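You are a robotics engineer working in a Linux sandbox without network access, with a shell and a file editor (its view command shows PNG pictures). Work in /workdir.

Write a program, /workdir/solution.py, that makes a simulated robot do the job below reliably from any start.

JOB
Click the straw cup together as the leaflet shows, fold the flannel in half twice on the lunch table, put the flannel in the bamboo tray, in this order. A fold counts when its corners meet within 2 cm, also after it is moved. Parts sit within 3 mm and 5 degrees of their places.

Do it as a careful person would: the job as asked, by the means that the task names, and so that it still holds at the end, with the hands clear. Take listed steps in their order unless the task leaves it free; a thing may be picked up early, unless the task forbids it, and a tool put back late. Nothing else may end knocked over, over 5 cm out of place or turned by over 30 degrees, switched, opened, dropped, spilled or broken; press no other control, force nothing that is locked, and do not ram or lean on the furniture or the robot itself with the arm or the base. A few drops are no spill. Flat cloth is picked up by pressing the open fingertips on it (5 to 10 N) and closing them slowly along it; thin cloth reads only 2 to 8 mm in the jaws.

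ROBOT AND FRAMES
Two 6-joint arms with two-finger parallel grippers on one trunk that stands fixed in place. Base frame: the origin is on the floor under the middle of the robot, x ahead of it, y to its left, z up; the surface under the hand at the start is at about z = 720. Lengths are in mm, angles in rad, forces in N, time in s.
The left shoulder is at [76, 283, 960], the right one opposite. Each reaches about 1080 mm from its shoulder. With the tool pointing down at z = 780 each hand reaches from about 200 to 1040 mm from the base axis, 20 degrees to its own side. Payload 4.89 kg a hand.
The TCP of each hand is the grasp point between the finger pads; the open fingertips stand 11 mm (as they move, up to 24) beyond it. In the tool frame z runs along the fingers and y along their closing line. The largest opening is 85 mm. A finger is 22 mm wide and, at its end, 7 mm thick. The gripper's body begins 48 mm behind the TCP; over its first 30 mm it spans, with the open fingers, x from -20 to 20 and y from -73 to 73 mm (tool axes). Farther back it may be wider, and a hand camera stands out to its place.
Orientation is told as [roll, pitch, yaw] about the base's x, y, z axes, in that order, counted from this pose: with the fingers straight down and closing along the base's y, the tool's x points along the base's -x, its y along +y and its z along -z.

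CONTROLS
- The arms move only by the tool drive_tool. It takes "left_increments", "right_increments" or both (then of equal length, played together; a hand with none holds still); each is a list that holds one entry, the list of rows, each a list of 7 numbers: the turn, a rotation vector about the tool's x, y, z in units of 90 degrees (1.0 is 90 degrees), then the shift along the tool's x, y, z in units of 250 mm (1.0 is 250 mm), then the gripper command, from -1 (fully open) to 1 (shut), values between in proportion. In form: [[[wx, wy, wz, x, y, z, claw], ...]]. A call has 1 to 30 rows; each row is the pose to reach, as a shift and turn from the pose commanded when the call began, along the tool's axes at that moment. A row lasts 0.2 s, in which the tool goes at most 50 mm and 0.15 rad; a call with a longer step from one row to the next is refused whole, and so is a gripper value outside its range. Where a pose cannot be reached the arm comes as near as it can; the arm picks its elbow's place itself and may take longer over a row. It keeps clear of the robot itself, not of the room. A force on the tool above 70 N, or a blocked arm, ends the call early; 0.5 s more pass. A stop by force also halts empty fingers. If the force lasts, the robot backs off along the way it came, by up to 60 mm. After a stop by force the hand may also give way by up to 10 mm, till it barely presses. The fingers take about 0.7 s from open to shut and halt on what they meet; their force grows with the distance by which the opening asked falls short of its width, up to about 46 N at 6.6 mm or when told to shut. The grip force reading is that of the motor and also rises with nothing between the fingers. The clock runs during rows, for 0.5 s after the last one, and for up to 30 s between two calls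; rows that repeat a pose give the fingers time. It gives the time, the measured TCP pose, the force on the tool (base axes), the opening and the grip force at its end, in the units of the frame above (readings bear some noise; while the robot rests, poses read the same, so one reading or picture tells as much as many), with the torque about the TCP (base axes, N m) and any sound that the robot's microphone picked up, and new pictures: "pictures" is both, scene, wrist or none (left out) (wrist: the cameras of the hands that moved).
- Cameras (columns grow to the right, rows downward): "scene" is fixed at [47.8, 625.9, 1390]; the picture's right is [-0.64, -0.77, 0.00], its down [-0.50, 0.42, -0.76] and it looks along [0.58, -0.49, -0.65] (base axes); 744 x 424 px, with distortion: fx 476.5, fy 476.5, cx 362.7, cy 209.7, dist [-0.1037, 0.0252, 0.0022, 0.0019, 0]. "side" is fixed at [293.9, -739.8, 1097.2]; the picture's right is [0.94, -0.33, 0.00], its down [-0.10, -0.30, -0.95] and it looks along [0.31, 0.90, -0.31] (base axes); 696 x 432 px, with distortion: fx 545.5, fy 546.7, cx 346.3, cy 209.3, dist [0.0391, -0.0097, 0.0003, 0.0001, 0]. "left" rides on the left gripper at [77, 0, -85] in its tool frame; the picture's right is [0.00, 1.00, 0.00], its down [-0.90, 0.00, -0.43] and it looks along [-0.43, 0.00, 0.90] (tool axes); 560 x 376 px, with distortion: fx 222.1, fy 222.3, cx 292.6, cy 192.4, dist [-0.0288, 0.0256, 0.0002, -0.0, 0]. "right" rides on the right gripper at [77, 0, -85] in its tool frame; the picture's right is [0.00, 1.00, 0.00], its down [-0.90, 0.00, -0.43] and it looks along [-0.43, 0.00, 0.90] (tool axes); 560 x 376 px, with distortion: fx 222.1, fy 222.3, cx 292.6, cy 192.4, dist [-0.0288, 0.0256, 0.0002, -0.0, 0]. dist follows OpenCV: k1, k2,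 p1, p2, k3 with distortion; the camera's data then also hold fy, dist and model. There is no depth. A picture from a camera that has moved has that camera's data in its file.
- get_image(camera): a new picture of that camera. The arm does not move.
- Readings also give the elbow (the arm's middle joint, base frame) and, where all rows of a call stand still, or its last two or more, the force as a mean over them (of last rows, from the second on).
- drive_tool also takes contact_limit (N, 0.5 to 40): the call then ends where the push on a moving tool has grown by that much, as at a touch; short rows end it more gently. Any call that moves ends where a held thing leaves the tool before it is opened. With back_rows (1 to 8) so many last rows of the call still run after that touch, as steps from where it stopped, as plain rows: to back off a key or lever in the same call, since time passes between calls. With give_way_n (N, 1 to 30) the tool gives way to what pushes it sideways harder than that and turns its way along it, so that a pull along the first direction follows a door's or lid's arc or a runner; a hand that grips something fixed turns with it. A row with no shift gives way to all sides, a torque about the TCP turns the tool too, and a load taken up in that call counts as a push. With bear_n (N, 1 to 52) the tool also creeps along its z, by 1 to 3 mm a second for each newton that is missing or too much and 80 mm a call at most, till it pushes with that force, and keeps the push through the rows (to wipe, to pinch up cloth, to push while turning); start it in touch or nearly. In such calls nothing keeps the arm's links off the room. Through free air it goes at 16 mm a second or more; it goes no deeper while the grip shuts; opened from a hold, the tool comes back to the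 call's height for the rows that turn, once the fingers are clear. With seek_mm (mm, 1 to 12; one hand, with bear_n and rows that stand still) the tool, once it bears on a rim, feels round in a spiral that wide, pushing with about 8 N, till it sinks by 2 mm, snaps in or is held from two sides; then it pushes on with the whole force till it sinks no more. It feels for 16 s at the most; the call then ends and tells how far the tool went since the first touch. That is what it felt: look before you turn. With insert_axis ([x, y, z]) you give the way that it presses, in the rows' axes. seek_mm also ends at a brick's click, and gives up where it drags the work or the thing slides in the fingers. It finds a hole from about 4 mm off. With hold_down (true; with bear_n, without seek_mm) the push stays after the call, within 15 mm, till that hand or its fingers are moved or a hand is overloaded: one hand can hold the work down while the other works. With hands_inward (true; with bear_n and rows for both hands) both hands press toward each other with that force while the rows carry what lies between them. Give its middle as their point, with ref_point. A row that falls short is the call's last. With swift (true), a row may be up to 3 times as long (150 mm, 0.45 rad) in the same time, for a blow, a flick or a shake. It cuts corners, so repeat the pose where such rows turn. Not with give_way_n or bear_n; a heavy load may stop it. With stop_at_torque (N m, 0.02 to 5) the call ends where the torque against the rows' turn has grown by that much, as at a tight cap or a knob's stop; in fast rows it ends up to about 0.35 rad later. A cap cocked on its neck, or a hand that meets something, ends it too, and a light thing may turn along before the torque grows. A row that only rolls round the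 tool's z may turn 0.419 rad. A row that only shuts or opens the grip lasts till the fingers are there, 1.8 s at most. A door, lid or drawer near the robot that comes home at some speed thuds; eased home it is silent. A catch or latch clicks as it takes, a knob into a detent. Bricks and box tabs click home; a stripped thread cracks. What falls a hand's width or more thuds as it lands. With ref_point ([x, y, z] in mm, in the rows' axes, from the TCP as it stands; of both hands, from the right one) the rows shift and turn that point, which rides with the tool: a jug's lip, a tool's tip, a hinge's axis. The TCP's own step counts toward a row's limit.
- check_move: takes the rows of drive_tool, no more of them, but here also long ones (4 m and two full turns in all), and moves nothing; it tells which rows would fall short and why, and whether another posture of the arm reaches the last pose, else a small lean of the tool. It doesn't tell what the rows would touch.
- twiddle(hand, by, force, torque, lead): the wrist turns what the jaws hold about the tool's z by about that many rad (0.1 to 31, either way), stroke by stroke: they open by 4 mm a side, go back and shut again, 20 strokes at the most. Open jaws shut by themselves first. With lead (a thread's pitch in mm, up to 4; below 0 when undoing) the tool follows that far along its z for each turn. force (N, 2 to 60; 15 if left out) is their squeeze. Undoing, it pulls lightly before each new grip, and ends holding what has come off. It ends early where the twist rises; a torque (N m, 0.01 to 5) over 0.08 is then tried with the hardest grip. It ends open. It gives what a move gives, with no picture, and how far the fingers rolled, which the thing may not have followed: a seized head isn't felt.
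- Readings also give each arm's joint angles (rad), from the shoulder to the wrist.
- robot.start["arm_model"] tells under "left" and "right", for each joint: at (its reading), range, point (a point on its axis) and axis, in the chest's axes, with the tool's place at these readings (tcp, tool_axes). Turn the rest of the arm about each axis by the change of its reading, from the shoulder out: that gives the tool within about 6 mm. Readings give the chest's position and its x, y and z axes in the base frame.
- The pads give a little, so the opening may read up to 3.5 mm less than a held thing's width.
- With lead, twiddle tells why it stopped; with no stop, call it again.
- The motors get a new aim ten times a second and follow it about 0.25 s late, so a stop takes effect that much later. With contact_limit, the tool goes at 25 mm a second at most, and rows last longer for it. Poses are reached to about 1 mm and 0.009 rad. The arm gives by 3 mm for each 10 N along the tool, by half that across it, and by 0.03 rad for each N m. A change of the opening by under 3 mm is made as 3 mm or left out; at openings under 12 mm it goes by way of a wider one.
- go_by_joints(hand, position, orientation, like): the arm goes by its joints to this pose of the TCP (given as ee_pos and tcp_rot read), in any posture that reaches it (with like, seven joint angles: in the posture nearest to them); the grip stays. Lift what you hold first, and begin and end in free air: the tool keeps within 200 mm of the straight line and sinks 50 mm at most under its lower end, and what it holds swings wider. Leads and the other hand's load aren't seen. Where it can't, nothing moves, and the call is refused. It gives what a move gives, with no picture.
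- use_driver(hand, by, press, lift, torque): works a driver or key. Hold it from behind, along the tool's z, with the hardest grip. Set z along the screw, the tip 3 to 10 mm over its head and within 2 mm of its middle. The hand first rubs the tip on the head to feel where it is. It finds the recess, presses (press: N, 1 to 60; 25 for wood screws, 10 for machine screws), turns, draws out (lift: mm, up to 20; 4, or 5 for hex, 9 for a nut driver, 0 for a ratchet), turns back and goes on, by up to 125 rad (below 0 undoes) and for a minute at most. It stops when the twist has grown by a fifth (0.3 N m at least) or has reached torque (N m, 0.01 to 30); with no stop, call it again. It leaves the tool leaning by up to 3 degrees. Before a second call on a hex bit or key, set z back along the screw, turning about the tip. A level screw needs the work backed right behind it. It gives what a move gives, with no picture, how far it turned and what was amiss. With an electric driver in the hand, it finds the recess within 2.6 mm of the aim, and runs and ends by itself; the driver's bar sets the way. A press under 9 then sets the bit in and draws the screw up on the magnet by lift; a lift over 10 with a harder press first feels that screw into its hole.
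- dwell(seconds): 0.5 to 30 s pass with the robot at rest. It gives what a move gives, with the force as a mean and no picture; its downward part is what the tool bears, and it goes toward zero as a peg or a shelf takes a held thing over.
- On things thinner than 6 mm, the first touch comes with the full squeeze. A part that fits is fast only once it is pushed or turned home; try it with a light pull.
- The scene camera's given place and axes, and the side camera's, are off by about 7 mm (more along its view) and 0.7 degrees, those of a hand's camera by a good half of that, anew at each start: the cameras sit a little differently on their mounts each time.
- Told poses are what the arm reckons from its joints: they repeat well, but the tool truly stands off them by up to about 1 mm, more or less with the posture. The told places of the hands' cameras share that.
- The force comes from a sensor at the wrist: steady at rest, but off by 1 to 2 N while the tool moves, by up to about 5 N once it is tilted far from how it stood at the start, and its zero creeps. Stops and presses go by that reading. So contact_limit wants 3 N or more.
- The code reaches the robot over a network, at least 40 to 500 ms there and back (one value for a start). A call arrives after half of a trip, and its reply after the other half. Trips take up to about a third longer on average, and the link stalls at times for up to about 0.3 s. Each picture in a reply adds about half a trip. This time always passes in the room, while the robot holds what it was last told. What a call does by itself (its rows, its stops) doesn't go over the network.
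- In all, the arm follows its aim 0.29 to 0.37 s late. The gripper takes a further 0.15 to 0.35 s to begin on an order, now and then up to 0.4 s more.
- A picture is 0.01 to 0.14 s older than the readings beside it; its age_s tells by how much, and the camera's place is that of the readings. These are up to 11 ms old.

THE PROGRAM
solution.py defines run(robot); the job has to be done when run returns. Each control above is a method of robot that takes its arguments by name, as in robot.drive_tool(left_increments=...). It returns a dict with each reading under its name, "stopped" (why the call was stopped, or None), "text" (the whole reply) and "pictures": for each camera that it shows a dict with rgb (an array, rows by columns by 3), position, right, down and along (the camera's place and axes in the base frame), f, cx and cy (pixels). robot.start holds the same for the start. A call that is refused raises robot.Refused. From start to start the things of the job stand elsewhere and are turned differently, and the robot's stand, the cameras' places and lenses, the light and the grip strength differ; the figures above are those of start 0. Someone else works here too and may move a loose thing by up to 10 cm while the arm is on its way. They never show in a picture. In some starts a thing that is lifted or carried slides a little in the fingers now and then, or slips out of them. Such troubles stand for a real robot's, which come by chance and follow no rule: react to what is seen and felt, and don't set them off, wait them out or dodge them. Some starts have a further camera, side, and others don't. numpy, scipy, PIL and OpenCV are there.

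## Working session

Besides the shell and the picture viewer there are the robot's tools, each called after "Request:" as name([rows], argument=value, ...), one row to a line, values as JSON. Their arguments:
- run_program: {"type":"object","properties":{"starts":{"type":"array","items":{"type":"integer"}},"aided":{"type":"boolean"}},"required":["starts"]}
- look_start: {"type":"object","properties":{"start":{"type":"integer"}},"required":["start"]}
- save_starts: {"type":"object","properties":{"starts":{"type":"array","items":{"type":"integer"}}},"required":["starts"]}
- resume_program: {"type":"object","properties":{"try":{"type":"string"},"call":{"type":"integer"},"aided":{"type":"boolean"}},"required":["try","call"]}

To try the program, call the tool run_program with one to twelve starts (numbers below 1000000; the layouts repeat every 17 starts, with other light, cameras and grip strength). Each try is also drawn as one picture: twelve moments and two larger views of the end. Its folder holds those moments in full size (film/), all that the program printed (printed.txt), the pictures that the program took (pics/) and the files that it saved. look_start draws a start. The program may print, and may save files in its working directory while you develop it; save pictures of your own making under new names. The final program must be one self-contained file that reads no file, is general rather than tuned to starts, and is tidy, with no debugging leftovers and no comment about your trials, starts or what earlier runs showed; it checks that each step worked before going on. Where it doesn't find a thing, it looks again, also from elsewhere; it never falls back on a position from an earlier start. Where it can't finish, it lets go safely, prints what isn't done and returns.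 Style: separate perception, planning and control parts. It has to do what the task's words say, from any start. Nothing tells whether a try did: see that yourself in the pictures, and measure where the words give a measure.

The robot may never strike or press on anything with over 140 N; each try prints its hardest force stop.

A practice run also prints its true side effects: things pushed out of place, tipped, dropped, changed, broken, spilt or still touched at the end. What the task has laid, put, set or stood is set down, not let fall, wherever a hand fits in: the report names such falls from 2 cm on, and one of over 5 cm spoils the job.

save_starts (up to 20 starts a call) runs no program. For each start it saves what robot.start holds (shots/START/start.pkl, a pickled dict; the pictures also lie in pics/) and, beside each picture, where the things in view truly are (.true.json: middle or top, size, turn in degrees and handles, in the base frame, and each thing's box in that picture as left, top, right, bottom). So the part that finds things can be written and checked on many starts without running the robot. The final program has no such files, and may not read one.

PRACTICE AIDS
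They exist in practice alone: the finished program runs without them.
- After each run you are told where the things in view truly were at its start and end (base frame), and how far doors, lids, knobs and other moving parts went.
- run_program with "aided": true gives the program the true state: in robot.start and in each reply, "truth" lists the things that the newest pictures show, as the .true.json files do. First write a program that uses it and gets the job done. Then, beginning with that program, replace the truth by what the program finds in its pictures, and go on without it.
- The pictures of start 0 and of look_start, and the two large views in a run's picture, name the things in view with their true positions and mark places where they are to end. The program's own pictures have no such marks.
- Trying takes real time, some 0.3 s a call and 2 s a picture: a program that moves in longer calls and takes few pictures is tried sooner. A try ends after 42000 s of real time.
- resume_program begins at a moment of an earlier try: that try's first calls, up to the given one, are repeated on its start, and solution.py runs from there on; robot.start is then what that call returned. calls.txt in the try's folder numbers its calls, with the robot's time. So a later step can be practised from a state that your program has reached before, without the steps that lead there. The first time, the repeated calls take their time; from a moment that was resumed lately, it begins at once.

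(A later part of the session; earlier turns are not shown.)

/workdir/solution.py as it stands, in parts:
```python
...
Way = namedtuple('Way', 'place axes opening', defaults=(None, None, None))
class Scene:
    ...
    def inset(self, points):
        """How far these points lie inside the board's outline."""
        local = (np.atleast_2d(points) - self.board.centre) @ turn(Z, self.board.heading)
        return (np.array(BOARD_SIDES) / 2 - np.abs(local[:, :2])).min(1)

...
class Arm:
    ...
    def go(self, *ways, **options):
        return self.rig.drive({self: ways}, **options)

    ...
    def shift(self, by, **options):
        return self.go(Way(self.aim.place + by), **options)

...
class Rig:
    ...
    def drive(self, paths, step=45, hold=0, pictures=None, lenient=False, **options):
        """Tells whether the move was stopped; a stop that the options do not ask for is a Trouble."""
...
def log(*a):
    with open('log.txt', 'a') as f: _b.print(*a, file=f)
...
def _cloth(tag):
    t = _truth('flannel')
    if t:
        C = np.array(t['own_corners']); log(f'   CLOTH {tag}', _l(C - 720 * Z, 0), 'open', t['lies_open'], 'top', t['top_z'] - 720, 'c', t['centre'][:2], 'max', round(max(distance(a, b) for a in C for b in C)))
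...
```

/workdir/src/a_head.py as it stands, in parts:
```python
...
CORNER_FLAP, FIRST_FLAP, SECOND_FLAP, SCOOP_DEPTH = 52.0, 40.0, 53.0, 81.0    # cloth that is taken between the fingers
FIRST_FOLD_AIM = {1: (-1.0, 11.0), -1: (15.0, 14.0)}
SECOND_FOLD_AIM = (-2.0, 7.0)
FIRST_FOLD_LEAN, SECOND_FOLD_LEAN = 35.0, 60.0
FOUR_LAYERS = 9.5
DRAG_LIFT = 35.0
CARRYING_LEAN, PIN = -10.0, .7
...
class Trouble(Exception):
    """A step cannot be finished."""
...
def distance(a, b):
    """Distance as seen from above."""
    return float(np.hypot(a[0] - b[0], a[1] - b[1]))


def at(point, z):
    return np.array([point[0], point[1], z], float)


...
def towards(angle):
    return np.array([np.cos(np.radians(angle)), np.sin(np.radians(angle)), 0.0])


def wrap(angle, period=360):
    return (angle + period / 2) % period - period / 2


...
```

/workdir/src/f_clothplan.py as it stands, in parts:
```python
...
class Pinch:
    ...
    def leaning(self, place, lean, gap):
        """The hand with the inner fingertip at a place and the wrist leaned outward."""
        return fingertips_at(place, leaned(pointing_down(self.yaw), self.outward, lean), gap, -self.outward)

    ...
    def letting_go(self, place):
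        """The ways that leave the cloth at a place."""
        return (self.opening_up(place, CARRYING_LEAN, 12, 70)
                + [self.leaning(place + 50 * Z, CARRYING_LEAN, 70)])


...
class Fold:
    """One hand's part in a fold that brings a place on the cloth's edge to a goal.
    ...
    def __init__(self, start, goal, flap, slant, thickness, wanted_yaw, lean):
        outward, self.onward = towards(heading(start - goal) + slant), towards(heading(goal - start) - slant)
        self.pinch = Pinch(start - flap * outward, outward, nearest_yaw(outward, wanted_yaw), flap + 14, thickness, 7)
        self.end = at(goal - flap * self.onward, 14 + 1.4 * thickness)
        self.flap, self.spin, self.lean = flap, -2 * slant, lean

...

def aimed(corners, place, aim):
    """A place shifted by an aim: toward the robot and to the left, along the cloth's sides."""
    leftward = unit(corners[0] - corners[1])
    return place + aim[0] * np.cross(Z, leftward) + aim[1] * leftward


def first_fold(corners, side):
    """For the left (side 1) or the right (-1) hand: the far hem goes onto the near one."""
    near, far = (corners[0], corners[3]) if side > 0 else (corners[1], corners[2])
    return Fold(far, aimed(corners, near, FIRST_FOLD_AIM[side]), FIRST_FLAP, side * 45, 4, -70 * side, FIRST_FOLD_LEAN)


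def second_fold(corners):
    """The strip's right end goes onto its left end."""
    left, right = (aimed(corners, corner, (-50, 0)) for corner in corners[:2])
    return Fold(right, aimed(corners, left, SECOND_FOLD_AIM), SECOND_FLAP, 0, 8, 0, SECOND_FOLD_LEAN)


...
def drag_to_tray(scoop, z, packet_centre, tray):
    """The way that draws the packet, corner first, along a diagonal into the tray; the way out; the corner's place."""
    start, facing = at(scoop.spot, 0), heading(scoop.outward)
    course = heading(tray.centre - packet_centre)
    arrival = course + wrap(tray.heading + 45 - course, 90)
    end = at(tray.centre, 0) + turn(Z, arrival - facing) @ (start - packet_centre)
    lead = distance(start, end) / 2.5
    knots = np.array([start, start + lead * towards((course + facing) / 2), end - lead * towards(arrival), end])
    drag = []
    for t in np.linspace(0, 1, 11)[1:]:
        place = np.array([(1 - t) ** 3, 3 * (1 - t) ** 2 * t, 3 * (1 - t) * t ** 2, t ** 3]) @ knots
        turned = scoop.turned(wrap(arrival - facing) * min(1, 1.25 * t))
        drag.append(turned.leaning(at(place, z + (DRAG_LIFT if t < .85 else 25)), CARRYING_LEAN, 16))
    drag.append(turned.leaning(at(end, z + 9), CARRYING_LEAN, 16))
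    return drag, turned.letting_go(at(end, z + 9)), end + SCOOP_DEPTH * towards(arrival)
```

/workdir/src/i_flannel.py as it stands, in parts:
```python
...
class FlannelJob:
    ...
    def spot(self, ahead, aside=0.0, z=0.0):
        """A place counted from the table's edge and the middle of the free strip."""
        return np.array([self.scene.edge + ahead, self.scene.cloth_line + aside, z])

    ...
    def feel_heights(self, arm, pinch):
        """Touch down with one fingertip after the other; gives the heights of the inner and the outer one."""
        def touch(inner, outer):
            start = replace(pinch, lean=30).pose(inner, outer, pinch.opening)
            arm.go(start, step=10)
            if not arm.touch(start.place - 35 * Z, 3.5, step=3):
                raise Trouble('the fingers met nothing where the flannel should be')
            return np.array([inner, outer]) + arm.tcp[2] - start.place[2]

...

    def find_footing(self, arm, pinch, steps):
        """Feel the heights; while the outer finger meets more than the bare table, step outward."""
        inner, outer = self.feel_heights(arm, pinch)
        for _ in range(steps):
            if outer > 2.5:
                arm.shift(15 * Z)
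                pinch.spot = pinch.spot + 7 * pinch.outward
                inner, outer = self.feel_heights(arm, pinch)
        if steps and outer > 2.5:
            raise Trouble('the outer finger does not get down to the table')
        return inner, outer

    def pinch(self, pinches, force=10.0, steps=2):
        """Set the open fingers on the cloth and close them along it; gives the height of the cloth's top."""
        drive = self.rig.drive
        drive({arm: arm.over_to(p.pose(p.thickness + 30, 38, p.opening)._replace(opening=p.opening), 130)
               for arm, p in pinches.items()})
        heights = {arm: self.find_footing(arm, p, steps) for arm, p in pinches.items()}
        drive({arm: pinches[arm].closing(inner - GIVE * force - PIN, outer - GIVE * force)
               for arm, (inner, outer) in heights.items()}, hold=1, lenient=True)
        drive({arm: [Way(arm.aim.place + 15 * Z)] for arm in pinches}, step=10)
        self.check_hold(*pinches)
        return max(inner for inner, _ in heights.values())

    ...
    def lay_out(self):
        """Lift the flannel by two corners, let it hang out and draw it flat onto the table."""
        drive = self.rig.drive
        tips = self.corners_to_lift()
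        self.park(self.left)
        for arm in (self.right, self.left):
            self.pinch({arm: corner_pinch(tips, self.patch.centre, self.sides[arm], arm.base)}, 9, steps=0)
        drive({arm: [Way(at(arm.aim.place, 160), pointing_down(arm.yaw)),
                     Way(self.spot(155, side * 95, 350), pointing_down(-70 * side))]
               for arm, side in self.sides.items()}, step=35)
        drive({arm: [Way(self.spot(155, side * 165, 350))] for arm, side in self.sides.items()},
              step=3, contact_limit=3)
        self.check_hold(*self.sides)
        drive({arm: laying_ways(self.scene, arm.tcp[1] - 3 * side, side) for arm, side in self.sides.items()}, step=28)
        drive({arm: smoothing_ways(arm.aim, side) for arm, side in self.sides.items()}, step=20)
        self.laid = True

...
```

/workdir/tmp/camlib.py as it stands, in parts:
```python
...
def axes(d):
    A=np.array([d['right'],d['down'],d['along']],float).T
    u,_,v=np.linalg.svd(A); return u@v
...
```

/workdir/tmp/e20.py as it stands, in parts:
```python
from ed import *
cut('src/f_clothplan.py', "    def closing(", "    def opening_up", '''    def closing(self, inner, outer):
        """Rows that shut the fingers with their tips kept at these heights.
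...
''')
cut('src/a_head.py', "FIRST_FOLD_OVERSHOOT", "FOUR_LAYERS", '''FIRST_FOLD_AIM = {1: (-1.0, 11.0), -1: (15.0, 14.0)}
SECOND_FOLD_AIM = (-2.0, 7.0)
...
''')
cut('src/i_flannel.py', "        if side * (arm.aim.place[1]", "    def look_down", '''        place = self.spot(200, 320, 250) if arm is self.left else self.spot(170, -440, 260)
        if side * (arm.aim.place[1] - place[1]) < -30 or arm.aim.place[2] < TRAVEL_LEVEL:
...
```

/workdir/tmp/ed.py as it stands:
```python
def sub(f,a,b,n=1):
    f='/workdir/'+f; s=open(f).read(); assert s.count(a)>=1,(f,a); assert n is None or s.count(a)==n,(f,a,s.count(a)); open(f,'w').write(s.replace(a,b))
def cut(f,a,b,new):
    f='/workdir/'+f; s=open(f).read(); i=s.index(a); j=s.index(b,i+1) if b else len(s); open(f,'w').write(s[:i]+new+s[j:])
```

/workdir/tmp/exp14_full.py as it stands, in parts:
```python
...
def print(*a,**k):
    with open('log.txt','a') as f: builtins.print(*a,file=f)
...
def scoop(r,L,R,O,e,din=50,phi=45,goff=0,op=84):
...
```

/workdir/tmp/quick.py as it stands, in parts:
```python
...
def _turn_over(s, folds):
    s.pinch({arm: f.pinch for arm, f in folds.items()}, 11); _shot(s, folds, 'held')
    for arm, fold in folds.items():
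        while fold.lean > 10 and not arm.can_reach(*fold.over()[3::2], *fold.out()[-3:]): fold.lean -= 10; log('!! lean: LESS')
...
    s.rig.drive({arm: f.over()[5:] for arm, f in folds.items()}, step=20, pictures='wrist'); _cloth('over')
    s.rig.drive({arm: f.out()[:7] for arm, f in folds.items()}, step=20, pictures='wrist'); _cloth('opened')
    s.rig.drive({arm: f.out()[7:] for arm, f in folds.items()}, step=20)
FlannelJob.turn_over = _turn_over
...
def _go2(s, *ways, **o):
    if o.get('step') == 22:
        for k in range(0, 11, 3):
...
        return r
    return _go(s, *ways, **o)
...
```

```bash
cd /workdir; cp -r src src_028; cat > tmp/e21.py <<'E'
from ed import *
sub('src/f_clothplan.py', "def aimed(", '''class PinnedFold(Fold):
    """At the goal the rear finger pins the cloth while the front one lets the flap drop."""

    def __init__(self, start, goal, flap, slant, thickness, wanted_yaw, lean):
        super().__init__(start, goal, flap, slant, thickness, wanted_yaw, -12)
        self.end[2] = 3 + 1.5 * thickness

    def over(self):
        ways = []
        for t in np.linspace(0, 1, 9)[1:]:
            place = self.pinch.spot + (self.end - self.pinch.spot) * (1 - np.cos(np.pi * t)) / 2
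            z = self.end[2] + 20 - 8 * t + 53 * np.sin(np.pi * t)
            ways.append(self.pinch.turned(self.spin * t).leaning(at(place, z), 7 + 5 * t, self.pinch.thickness))
        return ways

    def out(self):
        gap, wide = self.pinch.thickness, self.flap + 12
        hand, pin = replace(self.pinch.turned(self.spin), outward=self.onward), self.end - gap * self.onward
        asked = np.r_[0, 0, 0, np.arange(gap + 3.5, wide, 3.5), wide, wide]
        lift = np.r_[6, 2, np.zeros(len(asked) - 2)]
        rows = [hand.leaning(pin + z * Z, -12, max(actual, gap))._replace(opening=order)
                for order, actual, z in zip(asked, np.r_[0, asked], lift)]
        return rows + [hand.leaning(pin + away * self.flap * self.onward + up * Z, -12, wide)
                       for away, up in ((0, 11 + 1.2 * gap), (.9, 13 + 1.2 * gap), (.9, 90))]


def aimed(''')
sub('src/f_clothplan.py', "    return Fold(far,", "    return PinnedFold(far,")
sub('src/f_clothplan.py', "    return Fold(right,", "    return (PinnedFold if PIN2 else Fold)(right,")
sub('src/f_clothplan.py', "flap + 14, thickness, 7)", "flap + 12, thickness, 7)")
cut('src/a_head.py', "FIRST_FOLD_AIM", "FIRST_FOLD_LEAN", '''FIRST_FOLD_AIM = {1: (-2.0, -2.0), -1: (5.0, 18.0)}
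SECOND_FOLD_AIM = (-2.0, 8.0)
PIN2 = False
''')
cut('src/f_clothplan.py', "    for t in np.linspace(0, 1, 11)[1:]:", None, '''    for t in np.linspace(0, 1, 13)[1:]:
        place = np.array([(1 - t) ** 3, 3 * (1 - t) ** 2 * t, 3 * (1 - t) * t ** 2, t ** 3]) @ knots
        lift = min(DRAG_LIFT, 25 + 1.5 * distance(place, start), 9 + distance(place, end))
        turned = scoop.turned(wrap(arrival - facing) * min(1, 1.25 * t))
        drag.append(turned.leaning(at(place, z + lift), CARRYING_LEAN, 16))
    return drag, turned.letting_go(at(end, z + 9)), end + SCOOP_DEPTH * towards(arrival)


''')
sub('src/i_flannel.py', "Way(self.spot(155, side * 95, 350)", "Way(self.spot(155, side * 95 + 12, 350)")
sub('src/i_flannel.py', "Way(self.spot(155, side * 165, 350)", "Way(self.spot(155, side * 165 + 12, 350)")
cut('src/i_flannel.py', "    def find_footing", "    def pinch(", '''    def find_footing(self, arm, pinch, steps):
        """Feel the heights; where the outer finger lands on the board or on the cloth, step off it."""
        inner, outer = self.feel_heights(arm, pinch)
        for _ in range(steps):
            if outer > 2.5:
                arm.shift(15 * Z)
                if self.scene.inset(pinch.spot + (pinch.opening + 7) * pinch.outward)[0] > -15:
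                    pinch.opening -= 6
                else:
                    pinch.spot = pinch.spot + 7 * pinch.outward
                inner, outer = self.feel_heights(arm, pinch)
        if steps and outer > 2.5:
            raise Trouble('the outer finger does not get down to the table')
        return inner, outer

''')
sub('src/i_flannel.py', "            arm.go(start, step=10)", "            arm.go(start._replace(opening=pinch.opening), step=10)")
E
cd tmp && python3 e21.py; cd ..; cat > tmp/var.py <<'E'
_ORDER = [0,1,2,3,5,6,11,12,13,14,15,16]
_CAP = 400
def _variant(k):
    i = _ORDER.index(k) if k in _ORDER else 0
    V = dict(DRAG_LIFT=(120, 120, 48, 48)[(i + 2) % 4], PIN2=bool(i % 2))
    if V['PIN2']: V['SECOND_FOLD_AIM'] = (-2, 2)
    globals().update(V); log('VAR', k, V)
E
python3 - <<'E'
s=open('/workdir/tmp/quick.py').read()
s=s.replace("f.out()[:7]","f.out()[:-3]").replace("f.out()[7:]","f.out()[-3:]").replace("range(0, 11, 3)","range(0, 12, 3)")
s=s.replace("""    s.rig.drive({arm: f.over()[:5] for arm, f in folds.items()}, step=20, pictures='wrist'); _cloth('half')
""","").replace("f.over()[5:]","f.over()")
open('/workdir/tmp/quick.py','w').write(s)
E
python3 tmp/build.py dbg && python3 tmp/mock.py 3 2>&1 | tail -3; python3 - <<'E'
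exec(open('/workdir/solution.py').read().split('# ======== debugging')[0])
C=np.array([[400,146,0],[400,-146,0],[692,-146,0],[692,146,0.]])
f=first_fold(C,1); print(f.pinch, f.end)
for w in f.over()[-2:]+f.out()[:5]+f.out()[-5:]: print(w.place.round(1), w.opening, w.axes[:,2].round(2), w.axes[:,1].round(2))
E
python3 tmp/build.py dbg nocup var quick; tail -22 tmp/quick.py
```

```text
2079 lines
3 time 561 calls 213 pics 54 {'holder': [545.0, -478.0, 7.0], 'mouthpiece': [545.0, -478.0, 120.0], 'cover': [545.0, -478.0, 90.0]}
Pinch(spot=array([663.91146066, 117.52134206,   0.        ]), outward=array([0.70221348, 0.71196645, 0.        ]), yaw=-44.604862957492514, opening=52.0, thickness=4, lean=7) [430.47865794 115.91146066   9.        ]
[444.9 112.3  65.3] None [-0.16  0.11 -0.98] [ 0.82 -0.54 -0.2 ]
[435.4 111.1  43.9] None [-0.15  0.15 -0.98] [ 0.7  -0.69 -0.21]
[435.5 111.   38.8] 0.0 [-0.15  0.15 -0.98] [ 0.7  -0.69 -0.21]
[435.5 111.   34.8] 0.0 [-0.15  0.15 -0.98] [ 0.7  -0.69 -0.21]
[435.5 111.   32.8] 0.0 [-0.15  0.15 -0.98] [ 0.7  -0.69 -0.21]
[435.5 111.   32.8] 7.5 [-0.15  0.15 -0.98] [ 0.7  -0.69 -0.21]
[434.3 112.2  33.2] 11.0 [-0.15  0.15 -0.98] [ 0.7  -0.69 -0.21]
[419.2 127.1  34.5] 52.0 [-0.15  0.15 -0.98] [ 0.7  -0.69 -0.21]
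[418.2 128.   34.3] 52.0 [-0.15  0.15 -0.98] [ 0.7  -0.69 -0.21]
[418.2 128.   50.1] None [-0.15  0.15 -0.98] [ 0.7  -0.69 -0.21]
[392.6 153.3  52.1] None [-0.15  0.15 -0.98] [ 0.7  -0.69 -0.21]
[392.6 153.3 124.3] None [-0.15  0.15 -0.98] [ 0.7  -0.69 -0.21]
2143 lines
        p = s.patch = Patch(p.border - e, True); log('<< observe ', _fmt(p)); _cloth('seen')
    return p
FlannelJob.observe = _obs2
def _shot(s, arms, tag):
    s.rig.drive({a: [Way()] for a in arms}, pictures='wrist'); _cloth(tag)
def _turn_over(s, folds):
    s.pinch({arm: f.pinch for arm, f in folds.items()}, 11); _shot(s, folds, 'held')
    for arm, fold in folds.items():
        while fold.lean > 10 and not arm.can_reach(*fold.over()[3::2], *fold.out()[-3:]): fold.lean -= 10; log('!! lean: LESS')
    s.rig.drive({arm: f.over() for arm, f in folds.items()}, step=20, pictures='wrist'); _cloth('over')
    s.rig.drive({arm: f.out()[:-3] for arm, f in folds.items()}, step=20, pictures='wrist'); _cloth('opened')
    s.rig.drive({arm: f.out()[-3:] for arm, f in folds.items()}, step=20)
FlannelJob.turn_over = _turn_over

_go = Arm.go
def _go2(s, *ways, **o):
    if o.get('step') == 22:
        for k in range(0, 12, 3):
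            r = _go(s, *ways[k:k + 3], pictures='wrist', **o); _cloth('drag'); log('   TRAY', _truth('bamboo')['centre'])
        return r
    return _go(s, *ways, **o)
Arm.go = _go2
```

```bash
cd /workdir; ls; ls runs | tail -5; head -c 600 solution.py; cat tmp/var.py; wc -l src/*.py
```

```text
pics
runs
shots
solution.py
src
src_018
src_021
src_023
src_025
src_028
start0
tmp
028_start148
028_start149
028_start150
028_start151
028_start152
"""Assemble the straw cup, fold the flannel twice and put it in the bamboo tray.

Lengths are in mm and angles in degrees. x and y are those of the robot's base;
z is the height above the table top.
"""
import re
from collections import namedtuple
from dataclasses import dataclass, replace
from functools import partial
from itertools import combinations, product

import cv2
import numpy as np
from scipy.ndimage import map_coordinates
from scipy.optimize import least_squares
from scipy.spatial.transform import Rotation

# -------------------------------------------------------------------------_ORDER = [0,1,2,3,5,6,11,12,13,14,15,16]
_CAP = 400
def _variant(k):
    i = _ORDER.index(k) if k in _ORDER else 0
    V = dict(DRAG_LIFT=(120, 120, 48, 48)[(i + 2) % 4], PIN2=bool(i % 2))
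    if V['PIN2']: V['SECOND_FOLD_AIM'] = (-2, 2)
    globals().update(V); log('VAR', k, V)
  220 src/a_head.py
   98 src/b_view.py
  288 src/c_parts.py
  147 src/d_table.py
  226 src/e_plan.py
  192 src/f_clothplan.py
  218 src/g_control.py
  379 src/h_cup.py
  200 src/i_flannel.py
   23 src/j_run.py
 1991 total
```

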